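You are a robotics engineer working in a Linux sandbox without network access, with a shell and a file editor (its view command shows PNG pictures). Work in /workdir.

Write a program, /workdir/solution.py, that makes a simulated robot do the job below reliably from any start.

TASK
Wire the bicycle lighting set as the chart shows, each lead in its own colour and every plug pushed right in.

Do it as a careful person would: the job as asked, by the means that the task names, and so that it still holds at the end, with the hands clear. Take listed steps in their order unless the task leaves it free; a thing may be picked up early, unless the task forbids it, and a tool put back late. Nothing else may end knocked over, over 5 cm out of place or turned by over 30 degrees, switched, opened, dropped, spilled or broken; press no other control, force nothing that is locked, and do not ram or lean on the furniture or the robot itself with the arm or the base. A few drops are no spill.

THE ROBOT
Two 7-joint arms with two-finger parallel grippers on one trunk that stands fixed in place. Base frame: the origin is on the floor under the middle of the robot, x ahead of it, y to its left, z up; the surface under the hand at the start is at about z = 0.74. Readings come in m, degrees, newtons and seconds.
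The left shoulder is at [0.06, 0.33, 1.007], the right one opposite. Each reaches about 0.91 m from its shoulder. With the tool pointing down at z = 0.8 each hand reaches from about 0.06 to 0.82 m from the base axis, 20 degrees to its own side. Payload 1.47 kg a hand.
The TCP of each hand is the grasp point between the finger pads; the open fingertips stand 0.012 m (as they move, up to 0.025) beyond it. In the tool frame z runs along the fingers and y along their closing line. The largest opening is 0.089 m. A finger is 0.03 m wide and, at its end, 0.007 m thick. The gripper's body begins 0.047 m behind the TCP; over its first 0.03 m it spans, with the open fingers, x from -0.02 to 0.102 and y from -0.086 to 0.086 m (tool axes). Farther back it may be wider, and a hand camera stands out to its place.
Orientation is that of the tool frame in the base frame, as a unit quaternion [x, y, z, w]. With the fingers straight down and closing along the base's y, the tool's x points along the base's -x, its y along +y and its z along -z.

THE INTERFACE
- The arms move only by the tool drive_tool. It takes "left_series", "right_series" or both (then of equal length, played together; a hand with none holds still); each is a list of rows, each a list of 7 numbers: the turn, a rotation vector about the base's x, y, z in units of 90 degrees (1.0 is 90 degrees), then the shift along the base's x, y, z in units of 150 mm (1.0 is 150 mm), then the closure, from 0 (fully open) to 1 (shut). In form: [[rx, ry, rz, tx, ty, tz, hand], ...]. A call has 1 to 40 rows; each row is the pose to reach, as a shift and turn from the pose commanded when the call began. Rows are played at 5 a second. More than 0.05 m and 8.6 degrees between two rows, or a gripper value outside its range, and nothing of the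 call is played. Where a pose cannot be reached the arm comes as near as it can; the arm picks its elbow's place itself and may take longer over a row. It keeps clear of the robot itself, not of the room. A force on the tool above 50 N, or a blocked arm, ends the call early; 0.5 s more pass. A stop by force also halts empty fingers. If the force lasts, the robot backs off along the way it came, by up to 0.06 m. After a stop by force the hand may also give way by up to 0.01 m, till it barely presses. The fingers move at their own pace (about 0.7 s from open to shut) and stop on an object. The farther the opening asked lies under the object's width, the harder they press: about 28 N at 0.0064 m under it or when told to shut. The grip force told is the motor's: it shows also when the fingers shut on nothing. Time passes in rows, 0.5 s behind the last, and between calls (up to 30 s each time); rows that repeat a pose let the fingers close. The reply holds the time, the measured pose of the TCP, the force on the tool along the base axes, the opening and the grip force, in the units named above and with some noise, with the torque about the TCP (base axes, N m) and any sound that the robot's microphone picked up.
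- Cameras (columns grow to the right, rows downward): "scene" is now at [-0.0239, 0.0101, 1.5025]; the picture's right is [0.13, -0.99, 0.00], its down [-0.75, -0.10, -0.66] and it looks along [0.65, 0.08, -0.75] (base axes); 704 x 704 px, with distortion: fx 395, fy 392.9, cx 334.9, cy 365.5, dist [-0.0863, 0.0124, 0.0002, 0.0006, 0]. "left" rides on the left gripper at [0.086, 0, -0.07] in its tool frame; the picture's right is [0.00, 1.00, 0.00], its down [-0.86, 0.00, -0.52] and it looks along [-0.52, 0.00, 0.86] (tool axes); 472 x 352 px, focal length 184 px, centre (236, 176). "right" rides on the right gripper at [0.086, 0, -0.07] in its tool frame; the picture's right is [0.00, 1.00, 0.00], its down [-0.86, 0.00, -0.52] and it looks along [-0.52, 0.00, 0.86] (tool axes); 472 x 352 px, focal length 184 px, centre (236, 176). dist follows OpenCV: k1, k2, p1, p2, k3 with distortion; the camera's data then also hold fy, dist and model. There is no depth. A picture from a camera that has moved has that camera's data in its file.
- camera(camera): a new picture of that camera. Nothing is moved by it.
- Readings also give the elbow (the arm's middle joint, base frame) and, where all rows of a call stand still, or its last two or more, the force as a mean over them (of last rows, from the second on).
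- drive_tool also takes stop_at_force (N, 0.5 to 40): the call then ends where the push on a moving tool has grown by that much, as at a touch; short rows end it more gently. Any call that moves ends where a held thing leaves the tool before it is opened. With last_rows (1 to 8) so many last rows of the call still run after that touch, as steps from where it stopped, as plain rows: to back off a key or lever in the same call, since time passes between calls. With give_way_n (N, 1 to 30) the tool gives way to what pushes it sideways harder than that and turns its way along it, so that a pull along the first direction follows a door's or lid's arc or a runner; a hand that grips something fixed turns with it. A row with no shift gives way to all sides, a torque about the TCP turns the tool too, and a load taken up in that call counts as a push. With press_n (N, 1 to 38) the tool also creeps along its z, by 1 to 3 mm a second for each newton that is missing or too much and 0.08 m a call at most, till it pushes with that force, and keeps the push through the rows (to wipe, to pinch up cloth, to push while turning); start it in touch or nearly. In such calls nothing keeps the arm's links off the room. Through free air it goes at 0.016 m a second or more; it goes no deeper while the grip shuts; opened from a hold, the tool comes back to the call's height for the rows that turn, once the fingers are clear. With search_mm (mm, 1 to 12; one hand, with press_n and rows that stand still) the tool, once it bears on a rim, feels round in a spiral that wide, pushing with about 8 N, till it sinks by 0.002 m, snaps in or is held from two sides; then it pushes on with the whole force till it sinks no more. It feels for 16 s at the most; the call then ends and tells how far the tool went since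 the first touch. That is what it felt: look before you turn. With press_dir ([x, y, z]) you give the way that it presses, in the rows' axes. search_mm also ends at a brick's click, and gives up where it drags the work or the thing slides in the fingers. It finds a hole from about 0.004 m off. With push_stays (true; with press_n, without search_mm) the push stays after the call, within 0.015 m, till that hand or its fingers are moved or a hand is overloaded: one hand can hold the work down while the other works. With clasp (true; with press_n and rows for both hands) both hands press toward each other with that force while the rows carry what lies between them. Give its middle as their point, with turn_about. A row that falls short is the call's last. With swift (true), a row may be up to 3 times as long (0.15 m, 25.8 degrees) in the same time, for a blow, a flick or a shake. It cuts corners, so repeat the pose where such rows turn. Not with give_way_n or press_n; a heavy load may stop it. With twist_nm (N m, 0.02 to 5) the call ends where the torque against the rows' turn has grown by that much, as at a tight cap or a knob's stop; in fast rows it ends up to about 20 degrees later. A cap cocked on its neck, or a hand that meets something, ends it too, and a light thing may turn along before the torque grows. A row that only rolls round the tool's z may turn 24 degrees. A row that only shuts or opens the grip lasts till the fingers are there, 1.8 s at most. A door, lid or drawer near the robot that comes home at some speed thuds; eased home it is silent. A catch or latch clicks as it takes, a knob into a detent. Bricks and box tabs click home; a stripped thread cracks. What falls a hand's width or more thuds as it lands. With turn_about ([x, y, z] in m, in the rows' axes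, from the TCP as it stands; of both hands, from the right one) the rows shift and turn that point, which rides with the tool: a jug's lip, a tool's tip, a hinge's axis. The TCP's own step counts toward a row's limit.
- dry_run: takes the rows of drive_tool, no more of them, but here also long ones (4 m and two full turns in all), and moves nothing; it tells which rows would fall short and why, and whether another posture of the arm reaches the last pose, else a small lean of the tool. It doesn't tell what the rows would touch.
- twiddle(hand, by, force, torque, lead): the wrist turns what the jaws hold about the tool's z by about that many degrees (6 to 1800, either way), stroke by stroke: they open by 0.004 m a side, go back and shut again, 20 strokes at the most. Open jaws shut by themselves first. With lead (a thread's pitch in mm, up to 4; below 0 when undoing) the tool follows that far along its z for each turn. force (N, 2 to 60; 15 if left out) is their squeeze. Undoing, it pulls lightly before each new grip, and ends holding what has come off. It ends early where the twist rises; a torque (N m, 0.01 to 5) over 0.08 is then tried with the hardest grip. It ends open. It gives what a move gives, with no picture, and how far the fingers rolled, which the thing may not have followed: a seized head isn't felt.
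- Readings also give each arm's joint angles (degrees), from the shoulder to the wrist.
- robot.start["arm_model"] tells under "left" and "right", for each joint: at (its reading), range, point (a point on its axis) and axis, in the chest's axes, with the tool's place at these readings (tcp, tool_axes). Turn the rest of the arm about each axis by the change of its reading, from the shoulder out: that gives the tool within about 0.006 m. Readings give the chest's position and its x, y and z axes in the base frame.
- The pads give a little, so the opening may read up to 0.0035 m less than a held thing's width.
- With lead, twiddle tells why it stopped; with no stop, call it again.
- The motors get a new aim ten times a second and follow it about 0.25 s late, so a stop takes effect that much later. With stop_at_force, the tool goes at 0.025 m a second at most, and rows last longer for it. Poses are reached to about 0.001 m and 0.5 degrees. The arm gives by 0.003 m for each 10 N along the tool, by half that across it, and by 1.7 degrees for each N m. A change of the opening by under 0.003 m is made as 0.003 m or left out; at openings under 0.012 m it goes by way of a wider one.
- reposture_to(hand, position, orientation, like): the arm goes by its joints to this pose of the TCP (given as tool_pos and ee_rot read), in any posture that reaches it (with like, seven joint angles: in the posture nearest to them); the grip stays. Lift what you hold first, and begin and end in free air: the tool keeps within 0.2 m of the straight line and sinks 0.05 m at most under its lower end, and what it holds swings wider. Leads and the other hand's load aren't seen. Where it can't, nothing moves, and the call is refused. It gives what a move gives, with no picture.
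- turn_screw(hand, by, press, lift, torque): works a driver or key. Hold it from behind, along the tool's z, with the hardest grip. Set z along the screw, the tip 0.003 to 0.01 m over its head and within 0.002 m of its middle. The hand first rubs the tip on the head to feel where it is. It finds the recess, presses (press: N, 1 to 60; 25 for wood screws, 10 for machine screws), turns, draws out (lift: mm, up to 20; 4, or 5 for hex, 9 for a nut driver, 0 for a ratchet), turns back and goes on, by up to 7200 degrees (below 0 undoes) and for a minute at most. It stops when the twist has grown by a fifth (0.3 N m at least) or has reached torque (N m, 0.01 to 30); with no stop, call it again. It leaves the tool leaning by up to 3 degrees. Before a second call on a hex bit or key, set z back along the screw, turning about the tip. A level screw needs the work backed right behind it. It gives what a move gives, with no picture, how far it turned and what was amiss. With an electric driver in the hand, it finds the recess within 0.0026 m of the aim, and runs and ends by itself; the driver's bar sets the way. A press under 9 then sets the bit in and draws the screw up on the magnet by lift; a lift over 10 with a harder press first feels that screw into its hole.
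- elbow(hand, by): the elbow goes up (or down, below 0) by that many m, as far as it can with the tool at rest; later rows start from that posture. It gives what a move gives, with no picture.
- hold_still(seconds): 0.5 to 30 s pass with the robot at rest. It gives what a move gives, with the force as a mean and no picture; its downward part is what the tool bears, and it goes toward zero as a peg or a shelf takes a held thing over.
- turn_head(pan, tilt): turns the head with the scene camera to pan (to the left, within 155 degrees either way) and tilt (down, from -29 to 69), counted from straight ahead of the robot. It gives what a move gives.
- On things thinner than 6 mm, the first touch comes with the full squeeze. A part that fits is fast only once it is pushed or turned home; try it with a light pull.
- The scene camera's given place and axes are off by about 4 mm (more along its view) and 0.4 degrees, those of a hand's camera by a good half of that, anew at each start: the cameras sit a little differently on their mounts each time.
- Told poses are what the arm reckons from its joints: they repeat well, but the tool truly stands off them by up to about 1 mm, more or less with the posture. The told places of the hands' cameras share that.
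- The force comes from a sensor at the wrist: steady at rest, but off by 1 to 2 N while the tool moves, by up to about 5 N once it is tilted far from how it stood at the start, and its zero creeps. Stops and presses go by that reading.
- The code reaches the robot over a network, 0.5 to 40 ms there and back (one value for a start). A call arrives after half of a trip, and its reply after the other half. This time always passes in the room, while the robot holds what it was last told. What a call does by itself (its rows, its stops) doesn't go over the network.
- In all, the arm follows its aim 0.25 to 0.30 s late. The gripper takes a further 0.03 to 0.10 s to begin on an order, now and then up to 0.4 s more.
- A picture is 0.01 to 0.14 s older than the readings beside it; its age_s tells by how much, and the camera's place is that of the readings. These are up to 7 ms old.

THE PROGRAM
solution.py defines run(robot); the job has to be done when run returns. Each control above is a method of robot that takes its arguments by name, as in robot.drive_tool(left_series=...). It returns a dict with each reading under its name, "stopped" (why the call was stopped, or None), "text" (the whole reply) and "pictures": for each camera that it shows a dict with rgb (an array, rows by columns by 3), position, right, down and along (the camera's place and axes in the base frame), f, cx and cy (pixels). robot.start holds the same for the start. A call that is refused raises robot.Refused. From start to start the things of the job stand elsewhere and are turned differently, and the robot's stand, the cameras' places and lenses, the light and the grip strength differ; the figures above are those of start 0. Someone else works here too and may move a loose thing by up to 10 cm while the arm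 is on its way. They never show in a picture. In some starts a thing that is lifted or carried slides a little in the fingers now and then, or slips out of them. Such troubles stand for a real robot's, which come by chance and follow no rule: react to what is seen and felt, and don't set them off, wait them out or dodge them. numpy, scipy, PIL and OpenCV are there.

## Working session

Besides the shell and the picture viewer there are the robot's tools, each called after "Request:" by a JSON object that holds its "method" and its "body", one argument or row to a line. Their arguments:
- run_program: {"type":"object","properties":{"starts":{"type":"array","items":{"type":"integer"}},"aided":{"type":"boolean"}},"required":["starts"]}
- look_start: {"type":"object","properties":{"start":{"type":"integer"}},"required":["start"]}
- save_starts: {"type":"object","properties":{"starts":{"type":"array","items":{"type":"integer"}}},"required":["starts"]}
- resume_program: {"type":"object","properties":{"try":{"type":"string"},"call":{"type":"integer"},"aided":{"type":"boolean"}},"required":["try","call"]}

Start 0 reads:
t: 0.0
left_tool_pos: [0.4003, 0.2327, 1.0739]
left_ee_rot: [0.0, 1.0, 0.0, 0.0]
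left_wrist_force: [0.0, 0.0, 0.0]
left_ft_torque: [0.0, 0.0, 0.0]
left_grip_width: 0.0887
left_grip_force: 0.1
left_joint angles: [36.1, -25.4, -15.8, 122.8, -6.8, 81.8, -157.3]
left_elbow: [0.0041, 0.389, 1.2929]
right_tool_pos: [0.3709, -0.1267, 1.0995]
right_ee_rot: [0.0, 1.0, 0.001, 0.0]
right_wrist_force: [0.0, 0.0, 0.0]
right_ft_torque: [0.0, 0.0, 0.0]
right_grip_width: 0.0887
right_grip_force: 0.1
right_joint angles: [59.2, -22.1, -20.6, 115.4, -7.6, 85.4, -139.3]
right_elbow: [0.0428, -0.395, 1.2971]
chest position: [-0.0001, -0.0, 1.007]
chest axes: [[1.0, 0.0, 0.0], [0.0, 1.0, 0.0], [0.0, 0.0, 1.0]]
head pan, tilt: [7.4, 49.0]
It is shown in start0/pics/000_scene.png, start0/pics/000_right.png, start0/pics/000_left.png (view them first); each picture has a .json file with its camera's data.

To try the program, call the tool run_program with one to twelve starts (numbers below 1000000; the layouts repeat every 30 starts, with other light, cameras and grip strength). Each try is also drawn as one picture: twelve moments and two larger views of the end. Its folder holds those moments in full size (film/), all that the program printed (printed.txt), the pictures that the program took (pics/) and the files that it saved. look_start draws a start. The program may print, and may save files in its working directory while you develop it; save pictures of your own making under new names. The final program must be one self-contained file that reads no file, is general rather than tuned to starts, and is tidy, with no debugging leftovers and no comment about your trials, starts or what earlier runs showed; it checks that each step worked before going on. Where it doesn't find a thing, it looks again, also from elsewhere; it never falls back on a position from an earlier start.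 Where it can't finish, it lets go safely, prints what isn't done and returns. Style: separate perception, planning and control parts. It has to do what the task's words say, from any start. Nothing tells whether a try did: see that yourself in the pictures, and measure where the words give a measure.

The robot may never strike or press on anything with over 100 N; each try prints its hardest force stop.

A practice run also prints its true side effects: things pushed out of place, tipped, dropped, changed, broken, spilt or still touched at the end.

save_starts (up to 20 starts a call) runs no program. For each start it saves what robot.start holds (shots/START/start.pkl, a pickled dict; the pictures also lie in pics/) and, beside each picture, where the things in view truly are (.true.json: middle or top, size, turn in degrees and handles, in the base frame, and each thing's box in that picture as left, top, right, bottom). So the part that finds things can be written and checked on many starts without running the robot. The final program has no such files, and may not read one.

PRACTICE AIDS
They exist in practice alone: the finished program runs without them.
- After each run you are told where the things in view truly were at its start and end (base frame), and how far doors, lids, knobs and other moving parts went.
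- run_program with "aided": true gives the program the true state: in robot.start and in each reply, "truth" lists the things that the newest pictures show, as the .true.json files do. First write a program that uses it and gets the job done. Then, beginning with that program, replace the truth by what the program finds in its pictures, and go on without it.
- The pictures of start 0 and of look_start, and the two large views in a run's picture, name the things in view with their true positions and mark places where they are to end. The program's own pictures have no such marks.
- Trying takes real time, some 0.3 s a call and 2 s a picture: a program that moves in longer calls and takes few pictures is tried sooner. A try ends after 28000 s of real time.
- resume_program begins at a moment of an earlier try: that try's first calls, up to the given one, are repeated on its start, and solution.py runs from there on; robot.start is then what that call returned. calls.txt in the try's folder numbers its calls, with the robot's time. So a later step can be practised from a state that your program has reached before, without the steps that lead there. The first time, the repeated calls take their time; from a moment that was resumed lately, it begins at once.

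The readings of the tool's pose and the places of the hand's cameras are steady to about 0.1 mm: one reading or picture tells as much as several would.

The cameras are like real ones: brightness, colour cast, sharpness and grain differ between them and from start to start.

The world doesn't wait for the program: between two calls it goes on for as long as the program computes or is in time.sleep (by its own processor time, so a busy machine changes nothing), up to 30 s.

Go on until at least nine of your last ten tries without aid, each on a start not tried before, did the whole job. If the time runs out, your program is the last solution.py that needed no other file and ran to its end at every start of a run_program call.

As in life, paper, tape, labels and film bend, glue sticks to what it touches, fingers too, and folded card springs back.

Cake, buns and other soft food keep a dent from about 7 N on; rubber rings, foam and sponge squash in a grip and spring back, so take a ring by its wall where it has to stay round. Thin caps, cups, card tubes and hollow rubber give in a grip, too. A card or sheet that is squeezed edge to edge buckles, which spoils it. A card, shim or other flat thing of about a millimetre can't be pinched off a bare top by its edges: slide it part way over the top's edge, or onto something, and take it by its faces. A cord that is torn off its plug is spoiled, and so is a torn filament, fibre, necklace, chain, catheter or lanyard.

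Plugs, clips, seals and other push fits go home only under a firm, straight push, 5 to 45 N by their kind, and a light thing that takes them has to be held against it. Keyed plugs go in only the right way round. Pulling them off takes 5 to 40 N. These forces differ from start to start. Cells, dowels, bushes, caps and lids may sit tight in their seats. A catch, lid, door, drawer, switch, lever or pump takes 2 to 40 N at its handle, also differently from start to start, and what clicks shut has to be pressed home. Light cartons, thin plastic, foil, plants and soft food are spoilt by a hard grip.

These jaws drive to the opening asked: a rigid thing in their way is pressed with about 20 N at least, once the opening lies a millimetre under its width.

```bash
cd /workdir && ls -laR . | head -50 && cat start0/pics/*.json; nproc; free -g; python3 -c "import numpy, scipy, cv2, PIL; print(numpy.__version__, scipy.__version__, cv2.__version__)"
```

```text
.:
total 16
drwxr-xr-x  4 agent agent 4096 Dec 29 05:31 .
drwxr-xr-x 22 root  root  4096 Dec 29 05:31 ..
drwxr-xr-x  2 agent agent 4096 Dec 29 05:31 pics
drwxr-xr-x  3 agent agent 4096 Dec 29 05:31 start0

./pics:
total 8
drwxr-xr-x 2 agent agent 4096 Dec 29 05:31 .
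drwxr-xr-x 4 agent agent 4096 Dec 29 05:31 ..

./start0:
total 12
drwxr-xr-x 3 agent agent 4096 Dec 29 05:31 .
drwxr-xr-x 4 agent agent 4096 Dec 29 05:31 ..
drwxr-xr-x 2 agent agent 4096 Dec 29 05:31 pics

./start0/pics:
total 1176
drwxr-xr-x 2 agent agent   4096 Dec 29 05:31 .
drwxr-xr-x 3 agent agent   4096 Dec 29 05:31 ..
-rw-r--r-- 1 agent agent    197 Jan  1  1970 000_left.json
-rw-r--r-- 1 agent agent 247828 Jan  1  1970 000_left.png
-rw-r--r-- 1 agent agent    197 Jan  1  1970 000_right.json
-rw-r--r-- 1 agent agent 262098 Jan  1  1970 000_right.png
-rw-r--r-- 1 agent agent    276 Jan  1  1970 000_scene.json
-rw-r--r-- 1 agent agent 670121 Jan  1  1970 000_scene.png
{"position": [0.3144, 0.2339, 1.1435], "right": [-0.0008, 1.0, -0.0005], "down": [0.8553, 0.0009, 0.5182], "along": [0.5182, -0.0001, -0.8553], "f": 184.4, "cx": 236.0, "cy": 176.0, "age_s": 0.095}{"position": [0.2839, -0.1267, 1.1702], "right": [-0.0003, 1.0, 0.0013], "down": [0.8555, -0.0004, 0.5179], "along": [0.5179, 0.0013, -0.8555], "f": 184.4, "cx": 236.0, "cy": 176.0, "age_s": 0.079}{"position": [-0.0239, 0.0101, 1.5025], "right": [0.1282, -0.9917, 0.0], "down": [-0.7482, -0.0967, -0.6564], "along": [0.651, 0.0842, -0.7544], "f": 395.0, "cx": 334.9, "cy": 365.5, "fy": 392.9, "dist": [-0.0863, 0.0124, 0.0002, 0.0006, 0], "model": "radial", "age_s": 0.104}2
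               total        used        free      shared  buff/cache   available
Mem:               3           0           3           0           0           3
Swap:              0           0           0
2.3.5 1.16.1 4.12.0
```

View /workdir/start0/pics/000_scene.png

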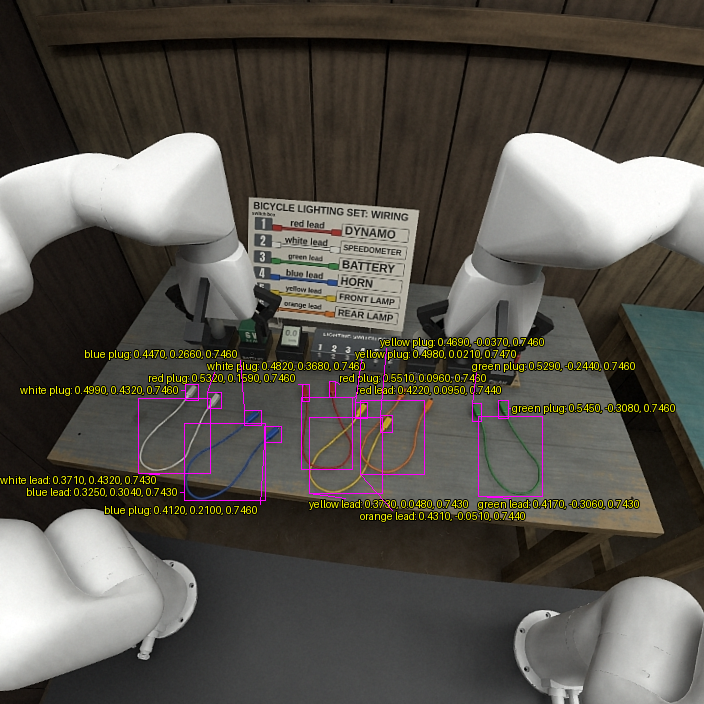

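View /workdir/start0/pics/000_right.png

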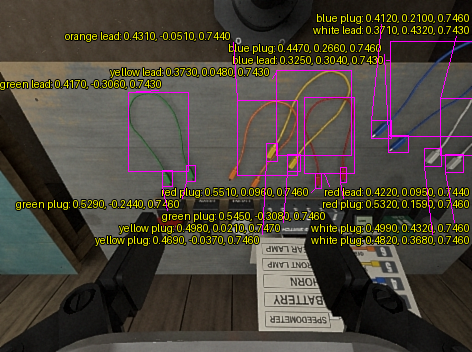

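View /workdir/start0/pics/000_left.png

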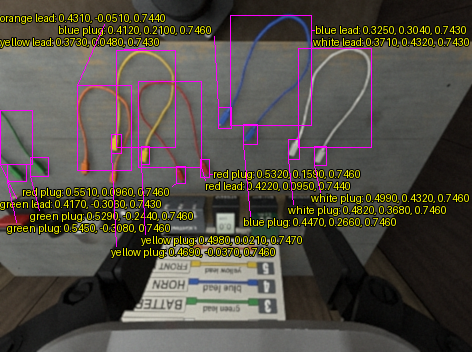

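Request:
{"method": "save_starts", "body": {
  "starts": [0,1,2,3,4,5,6,7,8,9,10,11,12,13,14,15,16,17,18,19]
}}

```text
shots/0: start.pkl, pics/000_scene.true.json, pics/000_right.true.json, pics/000_left.true.json
shots/1: start.pkl, pics/000_scene.true.json, pics/000_right.true.json, pics/000_left.true.json
shots/2: start.pkl, pics/000_scene.true.json, pics/000_right.true.json, pics/000_left.true.json
shots/3: start.pkl, pics/000_scene.true.json, pics/000_right.true.json, pics/000_left.true.json
shots/4: start.pkl, pics/000_scene.true.json, pics/000_right.true.json, pics/000_left.true.json
shots/5: start.pkl, pics/000_scene.true.json, pics/000_right.true.json, pics/000_left.true.json
shots/6: start.pkl, pics/000_scene.true.json, pics/000_right.true.json, pics/000_left.true.json
shots/7: start.pkl, pics/000_scene.true.json, pics/000_right.true.json, pics/000_left.true.json
shots/8: start.pkl, pics/000_scene.true.json, pics/000_right.true.json, pics/000_left.true.json
shots/9: start.pkl, pics/000_scene.true.json, pics/000_right.true.json, pics/000_left.true.json
shots/10: start.pkl, pics/000_scene.true.json, pics/000_right.true.json, pics/000_left.true.json
shots/11: start.pkl, pics/000_scene.true.json, pics/000_right.true.json, pics/000_left.true.json
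shots/12: start.pkl, pics/000_scene.true.json, pics/000_right.true.json, pics/000_left.true.json
shots/13: start.pkl, pics/000_scene.true.json, pics/000_right.true.json, pics/000_left.true.json
shots/14: start.pkl, pics/000_scene.true.json, pics/000_right.true.json, pics/000_left.true.json
shots/15: start.pkl, pics/000_scene.true.json, pics/000_right.true.json, pics/000_left.true.json
shots/16: start.pkl, pics/000_scene.true.json, pics/000_right.true.json, pics/000_left.true.json
shots/17: start.pkl, pics/000_scene.true.json, pics/000_right.true.json, pics/000_left.true.json
shots/18: start.pkl, pics/000_scene.true.json, pics/000_right.true.json, pics/000_left.true.json
shots/19: start.pkl, pics/000_scene.true.json, pics/000_right.true.json, pics/000_left.true.json
```

Request:
{"method": "save_starts", "body": {
  "starts": [20,21,22,23,24,25,26,27,28,29]
}}

```text
shots/20: start.pkl, pics/000_scene.true.json, pics/000_right.true.json, pics/000_left.true.json
shots/21: start.pkl, pics/000_scene.true.json, pics/000_right.true.json, pics/000_left.true.json
shots/22: start.pkl, pics/000_scene.true.json, pics/000_right.true.json, pics/000_left.true.json
shots/23: start.pkl, pics/000_scene.true.json, pics/000_right.true.json, pics/000_left.true.json
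shots/24: start.pkl, pics/000_scene.true.json, pics/000_right.true.json, pics/000_left.true.json
shots/25: start.pkl, pics/000_scene.true.json, pics/000_right.true.json, pics/000_left.true.json
shots/26: start.pkl, pics/000_scene.true.json, pics/000_right.true.json, pics/000_left.true.json
shots/27: start.pkl, pics/000_scene.true.json, pics/000_right.true.json, pics/000_left.true.json
shots/28: start.pkl, pics/000_scene.true.json, pics/000_right.true.json, pics/000_left.true.json
shots/29: start.pkl, pics/000_scene.true.json, pics/000_right.true.json, pics/000_left.true.json
```

```bash
cd /workdir && ls shots/0 shots/0/pics && cat shots/0/pics/000_scene.true.json; echo; python3 -c "
import pickle
d=pickle.load(open('shots/0/start.pkl','rb'))
for k,v in d.items():
    if k=='pictures':
        for c,p in v.items(): print(c,{a:(b if a!='rgb' else b.shape) for a,b in p.items()})
    else: print(k,v)
"; pip list 2>/dev/null; fc-list | head -30
```

```text
shots/0:
pics
start.pkl

shots/0/pics:
000_left.json
000_left.png
000_left.true.json
000_right.json
000_right.png
000_right.true.json
000_scene.json
000_scene.png
000_scene.true.json
{"time_s": 0.0, "things": [{"name": "red lead", "centre": [0.422, 0.095, 0.744], "corners": [[0.511, 0.153, 0.746], [0.348, 0.113, 0.746], [0.369, 0.041, 0.742], [0.529, 0.091, 0.746]], "top_z": 0.747, "box": [301, 397, 352, 469]}, {"name": "red plug", "centre": [0.532, 0.159, 0.746], "size": [0.013, 0.013, 0.05], "yaw": -74.0, "tilt": 90, "foot_top_z": [0.74, 0.753], "box": [302, 384, 309, 401]}, {"name": "red plug", "centre": [0.551, 0.096, 0.746], "size": [0.013, 0.013, 0.05], "yaw": -77.0, "tilt": 90, "foot_top_z": [0.74, 0.753], "box": [329, 381, 335, 397]}, {"name": "green lead", "centre": [0.417, -0.306, 0.743], "corners": [[0.507, -0.25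, 0.746], [0.341, -0.291, 0.742], [0.367, -0.36, 0.742], [0.523, -0.314, 0.746]], "top_z": 0.747, "box": [478, 416, 542, 496]}, {"name": "green plug", "centre": [0.529, -0.244, 0.746], "size": [0.013, 0.013, 0.05], "yaw": -76.0, "tilt": 90, "foot_top_z": [0.74, 0.753], "box": [472, 403, 481, 421]}, {"name": "green plug", "centre": [0.545, -0.308, 0.746], "size": [0.013, 0.013, 0.05], "yaw": -76.0, "tilt": 90, "foot_top_z": [0.74, 0.753], "box": [498, 400, 508, 418]}, {"name": "white lead", "centre": [0.371, 0.432, 0.743], "corners": [[0.313, 0.482, 0.742], [0.299, 0.414, 0.742], [0.46, 0.374, 0.746], [0.477, 0.438, 0.746]], "top_z": 0.747, "box": [138, 398, 210, 473]}, {"name": "white plug", "centre": [0.499, 0.432, 0.746], "size": [0.013, 0.013, 0.05], "yaw": -105.0, "tilt": 90, "foot_top_z": [0.74, 0.753], "box": [185, 384, 198, 400]}, {"name": "white plug", "centre": [0.482, 0.368, 0.746], "size": [0.013, 0.013, 0.05], "yaw": -105.0, "tilt": 90, "foot_top_z": [0.74, 0.753], "box": [207, 392, 221, 408]}, {"name": "yellow lead", "centre": [0.373, 0.048, 0.743], "corners": [[0.326, 0.113, 0.742], [0.296, 0.056, 0.742], [0.448, -0.028, 0.747], [0.477, 0.031, 0.747]], "top_z": 0.747, "box": [309, 417, 382, 493]}, {"name": "yellow plug", "centre": [0.498, 0.021, 0.747], "size": [0.013, 0.013, 0.05], "yaw": -114.0, "tilt": 89, "foot_top_z": [0.74, 0.754], "box": [355, 402, 367, 418]}, {"name": "yellow plug", "centre": [0.469, -0.037, 0.746], "size": [0.013, 0.013, 0.05], "yaw": -115.0, "tilt": 90, "foot_top_z": [0.74, 0.753], "box": [380, 415, 392, 432]}, {"name": "blue lead", "centre": [0.325, 0.304, 0.743], "corners": [[0.294, 0.368, 0.742], [0.247, 0.317, 0.741], [0.393, 0.222, 0.746], [0.428, 0.278, 0.746]], "top_z": 0.747, "box": [184, 423, 265, 500]}, {"name": "blue plug",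 "centre": [0.447, 0.266, 0.746], "size": [0.013, 0.013, 0.05], "yaw": -122.0, "tilt": 90, "foot_top_z": [0.74, 0.753], "box": [244, 410, 261, 425]}, {"name": "blue plug", "centre": [0.412, 0.21, 0.746], "size": [0.013, 0.013, 0.05], "yaw": -122.0, "tilt": 90, "foot_top_z": [0.74, 0.753], "box": [264, 426, 281, 442]}, {"name": "orange lead", "centre": [0.431, -0.051, 0.744], "corners": [[0.386, 0.011, 0.746], [0.355, -0.053, 0.743], [0.51, -0.122, 0.746], [0.537, -0.062, 0.746]], "top_z": 0.747, "box": [360, 400, 424, 474]}]}
stopped None
text t: 0.0
left_tool_pos: [0.4003, 0.2327, 1.0739]
left_ee_rot: [0.0, 1.0, 0.0, 0.0]
left_wrist_force: [0.0, 0.0, 0.0]
left_ft_torque: [0.0, 0.0, 0.0]
left_grip_width: 0.0887
left_grip_force: 0.1
left_joint angles: [36.1, -25.4, -15.8, 122.8, -6.8, 81.8, -157.3]
left_elbow: [0.0041, 0.389, 1.2929]
right_tool_pos: [0.3709, -0.1267, 1.0995]
right_ee_rot: [0.0, 1.0, 0.001, 0.0]
right_wrist_force: [0.0, 0.0, 0.0]
right_ft_torque: [0.0, 0.0, 0.0]
right_grip_width: 0.0887
right_grip_force: 0.1
right_joint angles: [59.2, -22.1, -20.6, 115.4, -7.6, 85.4, -139.3]
right_elbow: [0.0428, -0.395, 1.2971]
chest position: [-0.0001, -0.0, 1.007]
chest axes: [[1.0, 0.0, 0.0], [0.0, 1.0, 0.0], [0.0, 0.0, 1.0]]
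head pan, tilt: [7.4, 49.0]
t 0.0
left_tool_pos [0.4003, 0.2327, 1.0739]
left_ee_rot [0.0, 1.0, 0.0, 0.0]
left_wrist_force [0.0, 0.0, 0.0]
left_ft_torque [0.0, 0.0, 0.0]
left_grip_width 0.0887
left_grip_force 0.1
left_joint angles [36.1, -25.4, -15.8, 122.8, -6.8, 81.8, -157.3]
left_elbow [0.0041, 0.389, 1.2929]
right_tool_pos [0.3709, -0.1267, 1.0995]
right_ee_rot [0.0, 1.0, 0.001, 0.0]
right_wrist_force [0.0, 0.0, 0.0]
right_ft_torque [0.0, 0.0, 0.0]
right_grip_width 0.0887
right_grip_force 0.1
right_joint angles [59.2, -22.1, -20.6, 115.4, -7.6, 85.4, -139.3]
right_elbow [0.0428, -0.395, 1.2971]
chest position [-0.0001, -0.0, 1.007]
chest axes [[1.0, 0.0, 0.0], [0.0, 1.0, 0.0], [0.0, 0.0, 1.0]]
head pan, tilt [7.4, 49.0]
scene {'position': array([-0.0239,  0.0101,  1.5025]), 'right': array([ 0.1282, -0.9917,  0.    ]), 'down': array([-0.7482, -0.0967, -0.6564]), 'along': array([ 0.651 ,  0.0842, -0.7544]), 'f': 395.0, 'cx': 334.9, 'cy': 365.5, 'fy': 392.9, 'dist': array([-0.0863,  0.0124,  0.0002,  0.0006,  0.    ]), 'model': 'radial', 'age_s': 0.104, 'rgb': (704, 704, 3)}
right {'position': array([ 0.2839, -0.1267,  1.1702]), 'right': array([-3.0e-04,  1.0e+00,  1.3e-03]), 'down': array([ 8.555e-01, -4.000e-04,  5.179e-01]), 'along': array([ 0.5179,  0.0013, -0.8555]), 'f': 184.4, 'cx': 236.0, 'cy': 176.0, 'age_s': 0.079, 'rgb': (352, 472, 3)}
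left {'position': array([0.3144, 0.2339, 1.1435]), 'right': array([-8.e-04,  1.e+00, -5.e-04]), 'down': array([0.8553, 0.0009, 0.5182]), 'along': array([ 5.182e-01, -1.000e-04, -8.553e-01]), 'f': 184.4, 'cx': 236.0, 'cy': 176.0, 'age_s': 0.095, 'rgb': (352, 472, 3)}
arm_model {'left': {'at': [36.07, -25.41, -15.79, 122.82, -6.78, 81.8, -157.28], 'range': [[-175.0, 175.0], [-116.0, 118.0], [-175.0, 175.0], [-3.0, 181.0], [-175.0, 175.0], [-95.0, 178.0], [-175.0, 175.0]], 'point': [[0.06, 0.33, 0.0], [0.06, 0.33, 0.0], [-0.0416, 0.404, 0.2646], [0.0037, 0.3887, 0.2863], [0.33, 0.262, 0.3137], [0.33, 0.262, 0.3137], [0.4001, 0.2326, 0.2167]], 'axis': [[0.0, 0.0, -1.0], [0.5888, 0.8083, 0.0], [0.3469, -0.2527, -0.9032], [0.368, 0.9225, -0.1167], [-0.913, 0.3823, 0.1425], [0.3862, 0.9224, 0.0002], [-0.0002, -0.0001, 1.0]], 'slides': [False, False, False, False, False, False, False], 'tcp': [0.4002, 0.2326, 0.0669], 'tool_axes': [[-1.0, -0.0001, -0.0002], [-0.0001, 1.0, 0.0001], [0.0002, 0.0001, -1.0]]}, 'right': {'at': [59.22, -22.1, -20.6, 115.4, -7.55, 85.38, -139.34], 'range': [[-175.0, 175.0], [-116.0, 118.0], [-175.0, 175.0], [-3.0, 181.0], [-175.0, 175.0], [-95.0, 178.0], [-175.0, 175.0]], 'point': [[0.06, -0.33, 0.0], [0.06, -0.33, 0.0], [0.0036, -0.4247, 0.2715], [0.0428, -0.395, 0.29], [0.3132, -0.1765, 0.3393], [0.3132, -0.1765, 0.3393], [0.3709, -0.1269, 0.2424]], 'axis': [[0.0, 0.0, 1.0], [-0.8591, 0.5118, 0.0], [-0.1925, -0.3232, 0.9266], [-0.6374, 0.7591, 0.1323], [0.7565, 0.6491, -0.0794], [-0.6511, 0.759, 0.0013], [0.0001, 0.0018, -1.0]], 'slides': [False, False, False, False, False, False, False], 'tcp': [0.3709, -0.1266, 0.0926], 'tool_axes': [[-1.0, 0.0006, -0.0001], [0.0006, 1.0, 0.0018], [0.0001, 0.0018, -1.0]]}}bash: fc-list: command not found
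```

View /workdir/shots/0/pics/000_scene.png

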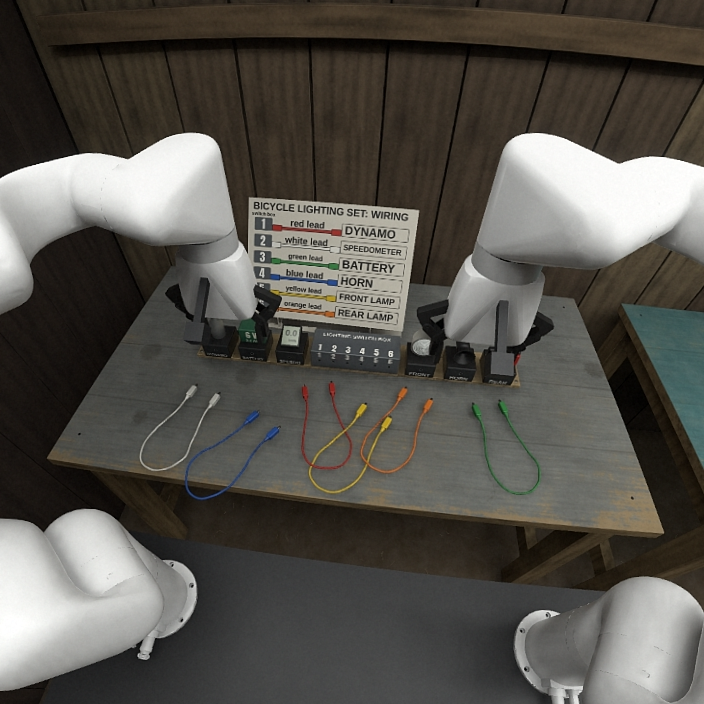

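View /workdir/v/z.png

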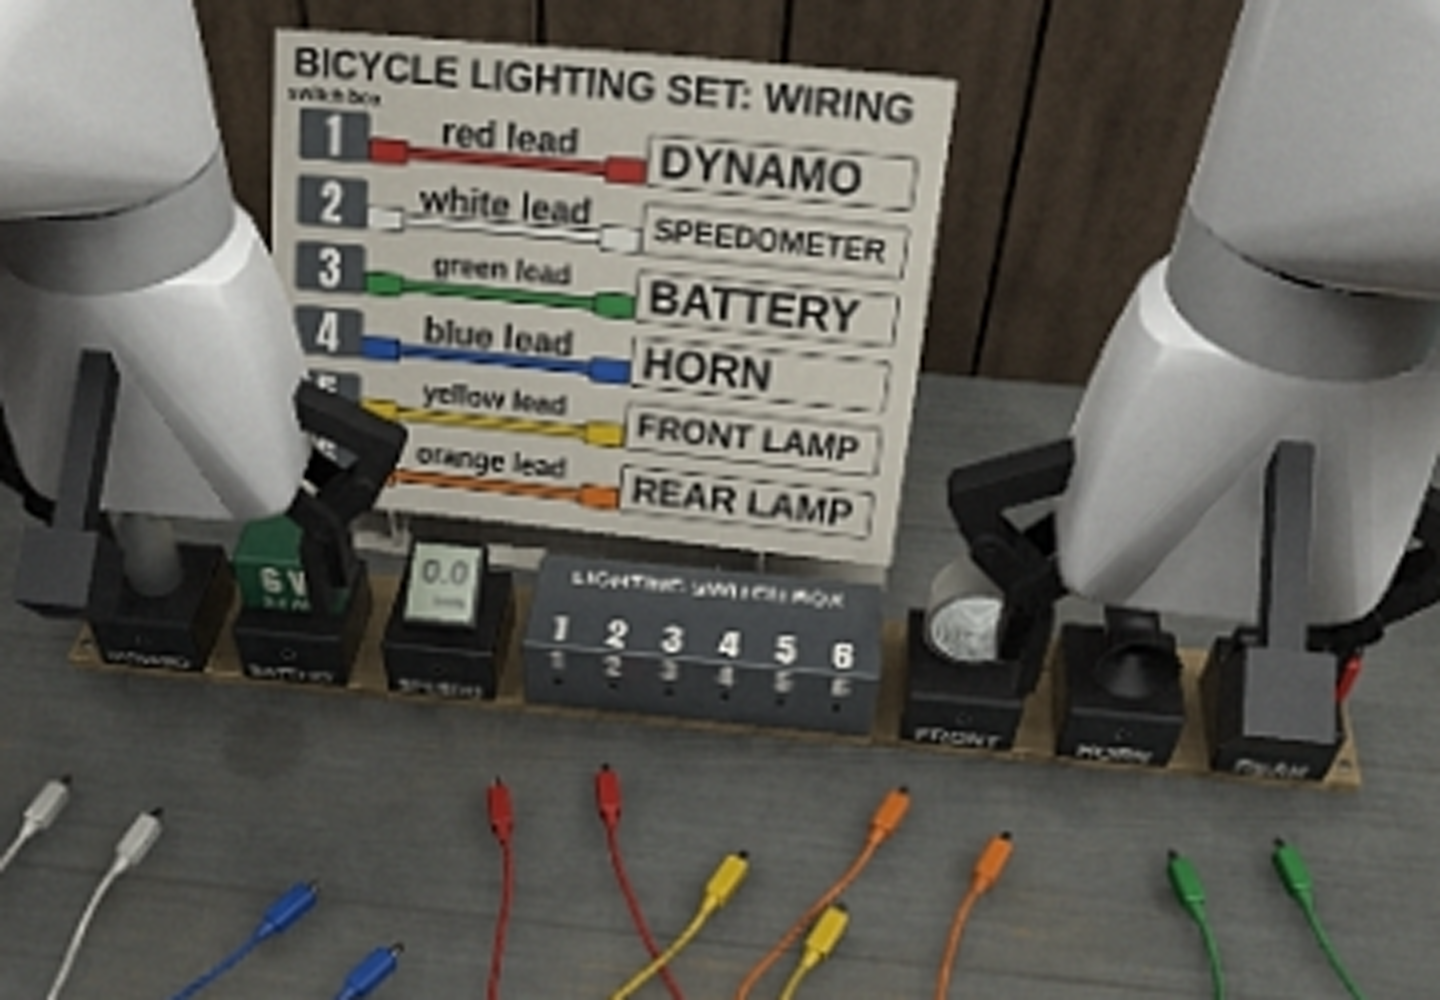

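View /workdir/v/m0.png

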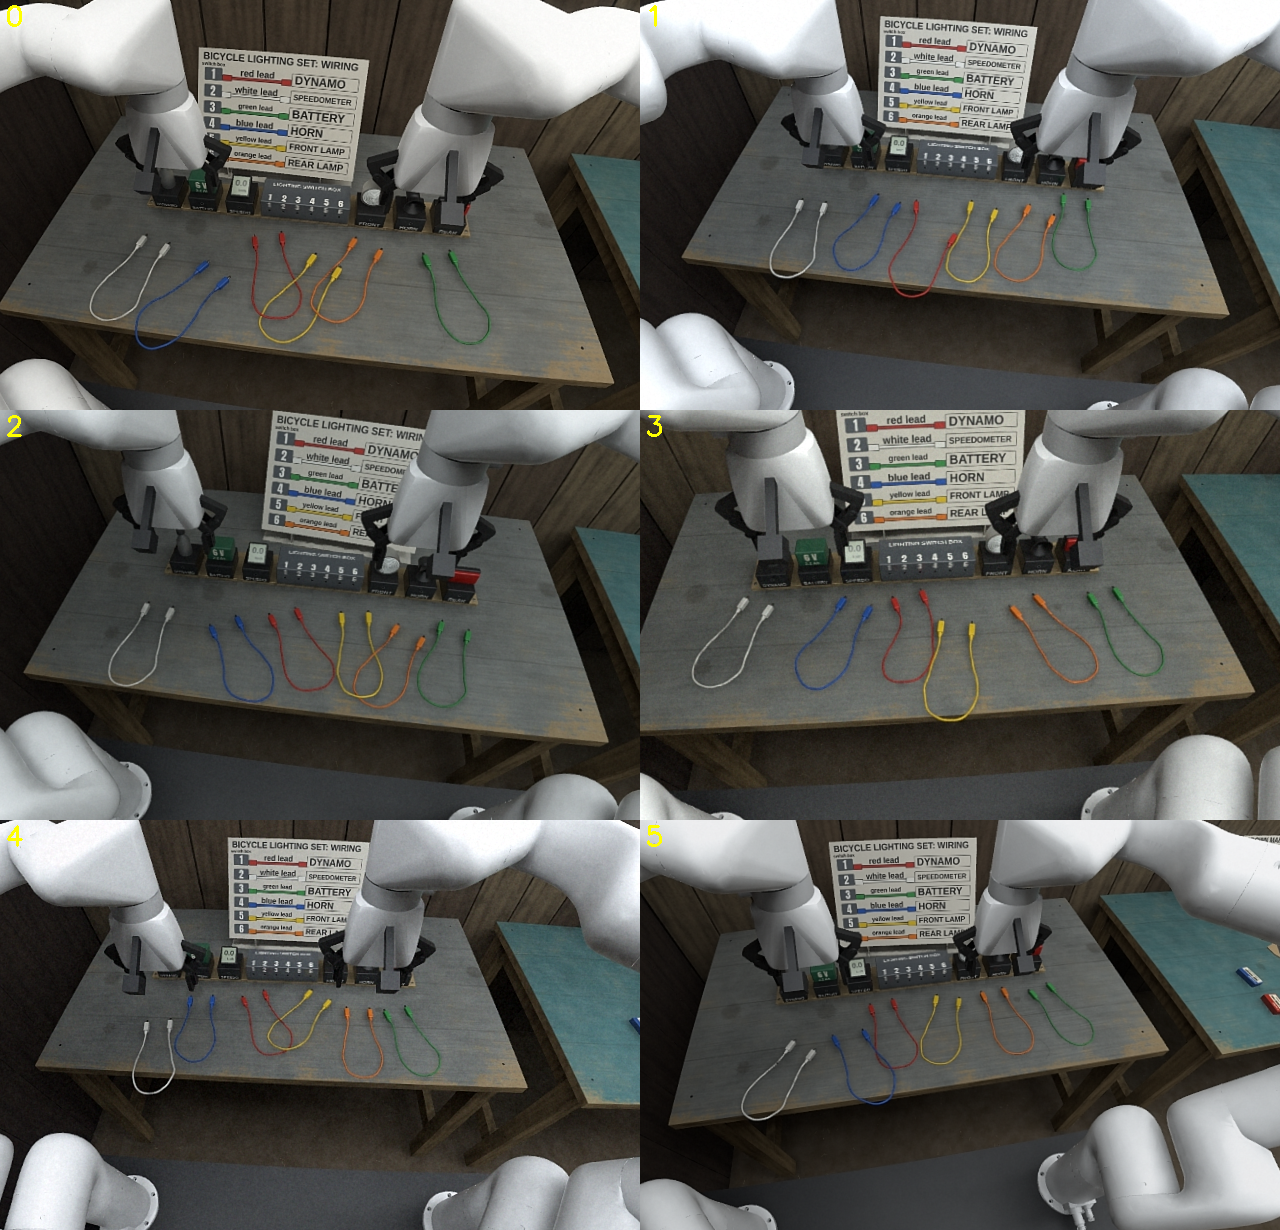

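View /workdir/v/m1.png

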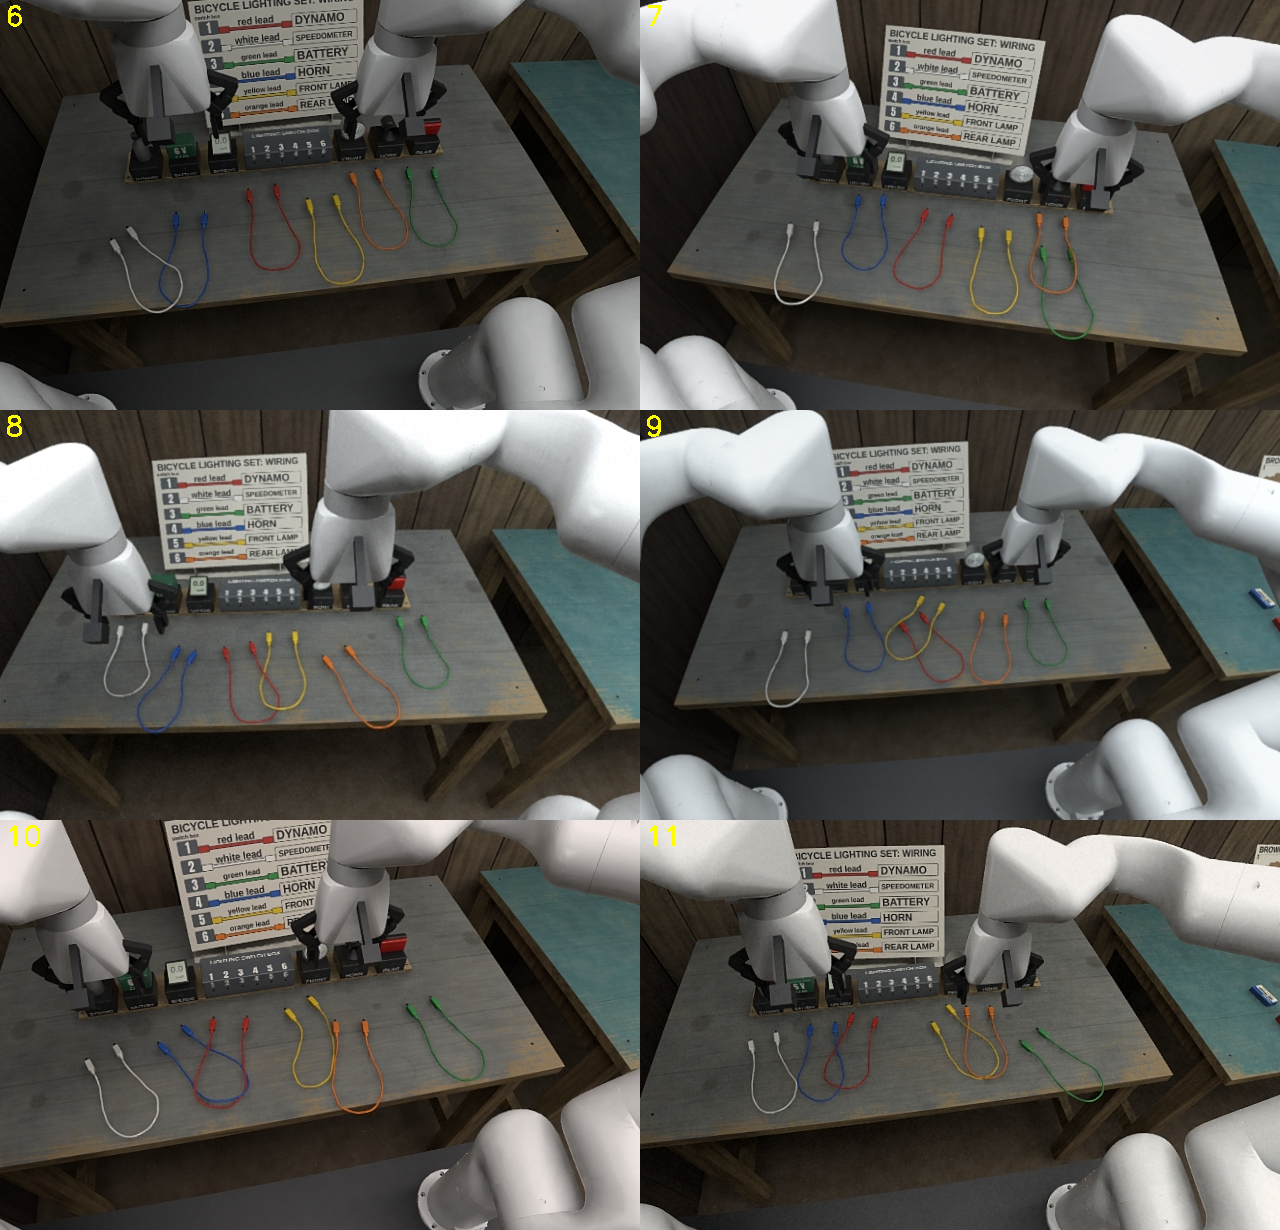

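View /workdir/v/m2.png

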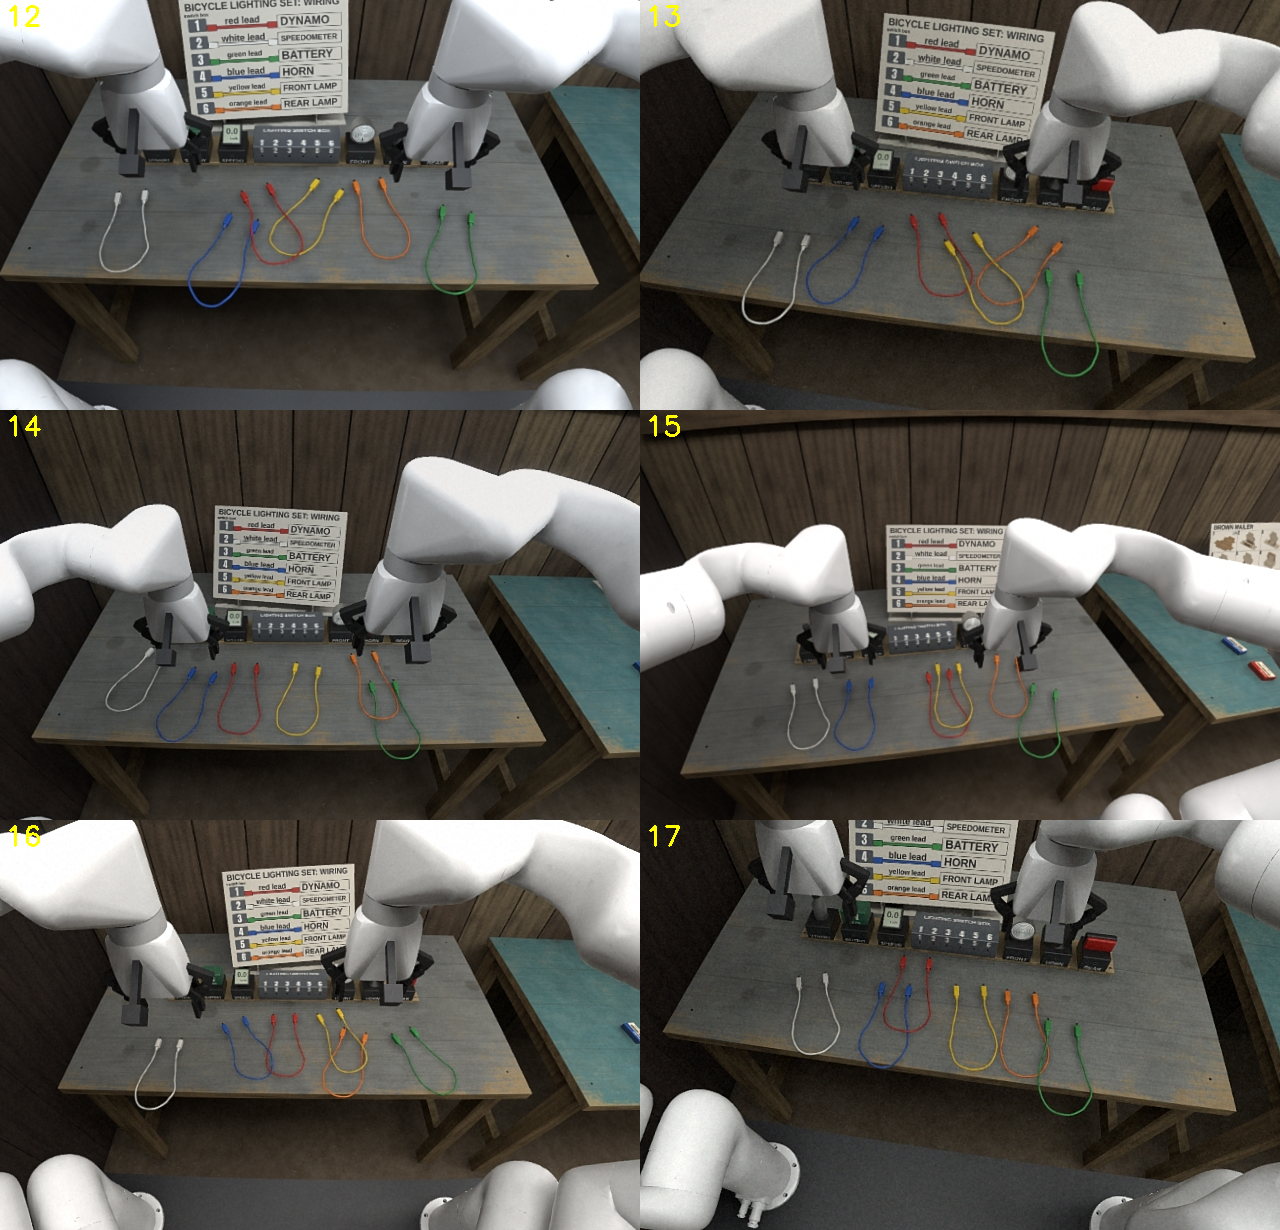

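View /workdir/v/m3.png

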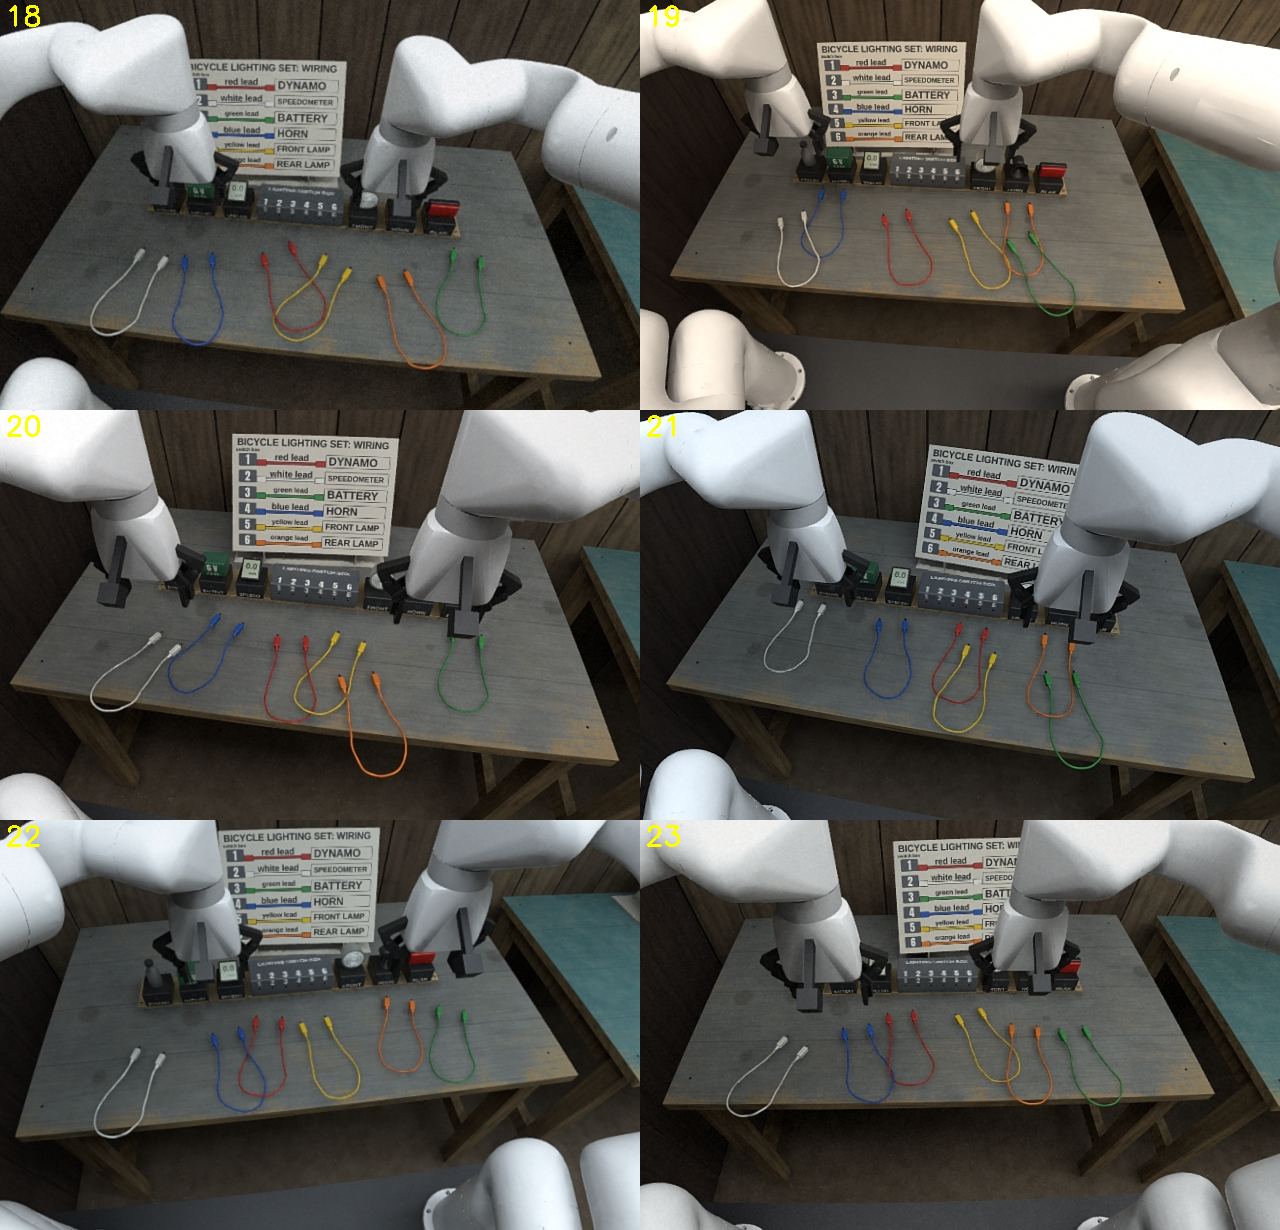

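View /workdir/v/m4.png

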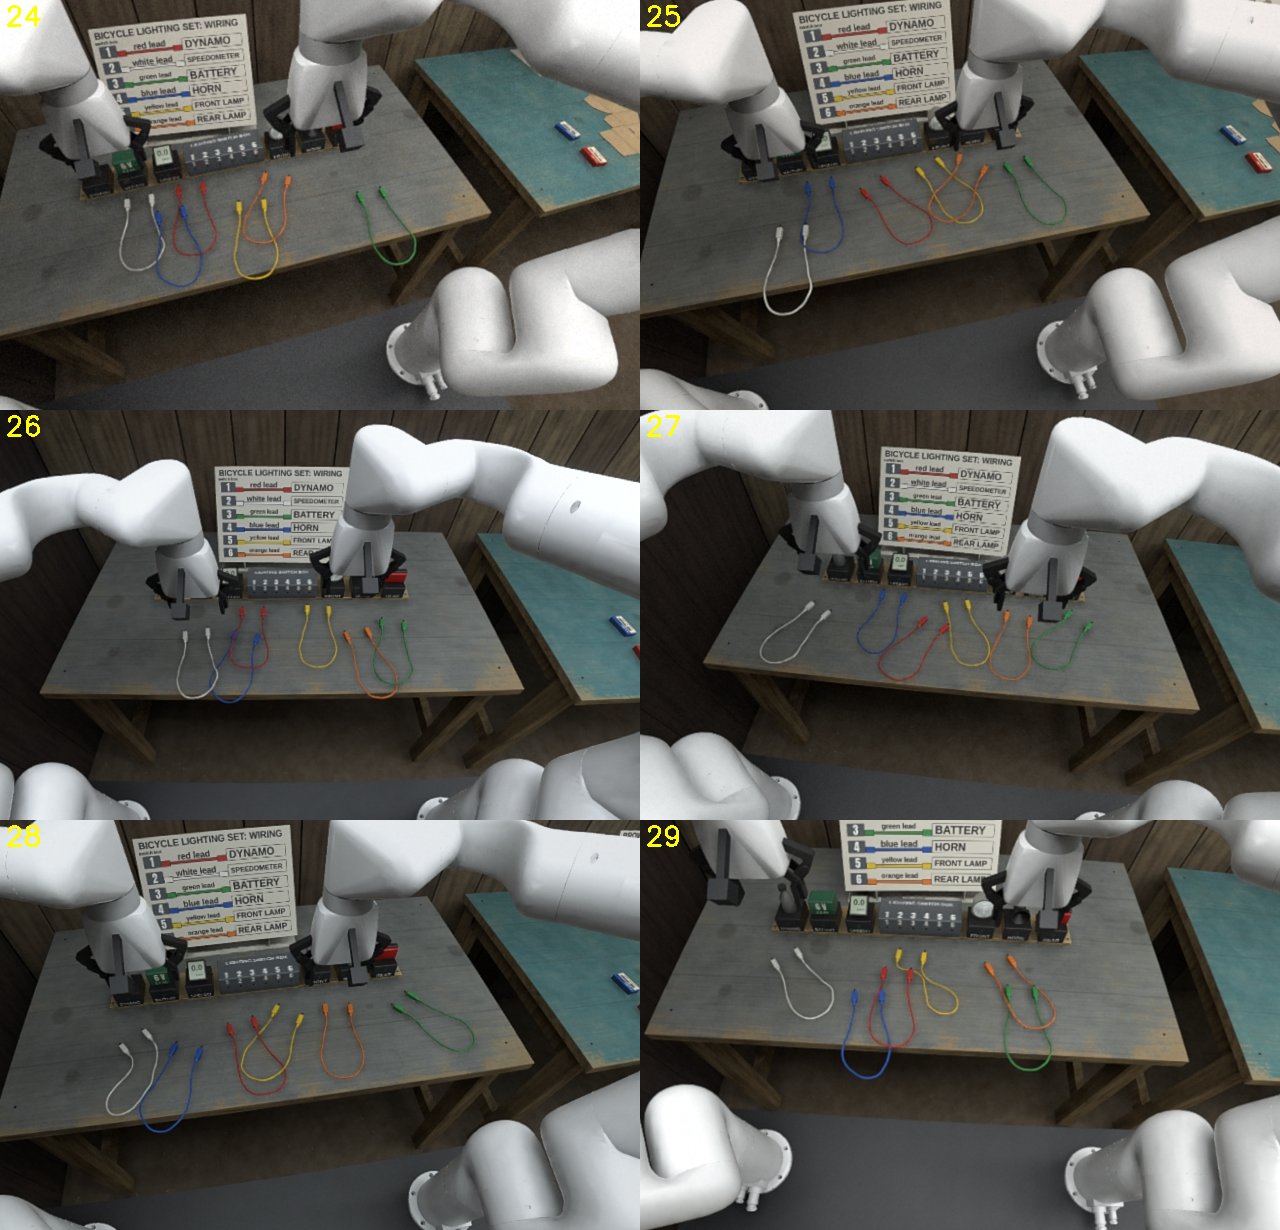

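```bash
cd /workdir && cat > solution.py <<'E'
import numpy as np, pickle, os, time
from scipy.spatial.transform import Rotation as Rot
DOWN=Rot.from_quat([0,1,0,0])
def run(robot):
    print(os.getcwd(), os.listdir('.'), os.path.exists('/workdir/mont.py'))
    last=[robot.start]
    print(robot.start.get('truth'))
    def move(side,p,R=DOWN,g=0.0,**kw):
        r=last[0]
        p0=np.array(r[side+'_tool_pos']); R0=Rot.from_quat(r[side+'_ee_rot'])
        d=np.array(p)-p0; w=(R*R0.inv()).as_rotvec()
        n=int(max(2,np.ceil(np.linalg.norm(d)/0.04),np.ceil(np.degrees(np.linalg.norm(w))/7)))
        rows=[list(w*k/n/(np.pi/2))+list(d*k/n/0.15)+[g] for k in range(1,n+1)]
        rows.append(rows[-1])
        t=time.time()
        last[0]=robot.drive_tool(**{side+'_series':rows},**kw)
        print('real',time.time()-t, list(last[0].keys()), list(last[0].get('pictures',{}).keys()))
        print(last[0]['text'])
    shots=[]
    def cam(c):
        t=time.time()
        r=robot.camera(camera=c); shots.append(r); print('cam',time.time()-t,list(r.keys()),r['text'])
    move('right',[0.3,-0.45,1.05])
    move('left',[0.3,0.5,1.05])
    cam('scene')
    move('left',[0.5,0.25,0.9]); cam('left')
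    move('left',[0.56,0.25,0.82]); cam('left')
    move('left',[0.56,0.1,0.82]); cam('left')
    move('left',[0.58,0.08,0.79]); cam('left')
    move('left',[0.53,0.16,0.79],g=0.6); cam('left')
    move('left',[0.55,0.08,0.83],Rot.from_euler('y',-30,degrees=True)*DOWN); cam('left')
    move('left',[0.55,0.25,0.83],Rot.from_euler('y',-30,degrees=True)*DOWN); cam('left')
    move('left',[0.55,0.25,0.95])
    move('right',[0.56,-0.2,0.82]); cam('right')
    cam('scene')
    pickle.dump(shots,open('shots.pkl','wb'))
E
```

```text
(no output)
```

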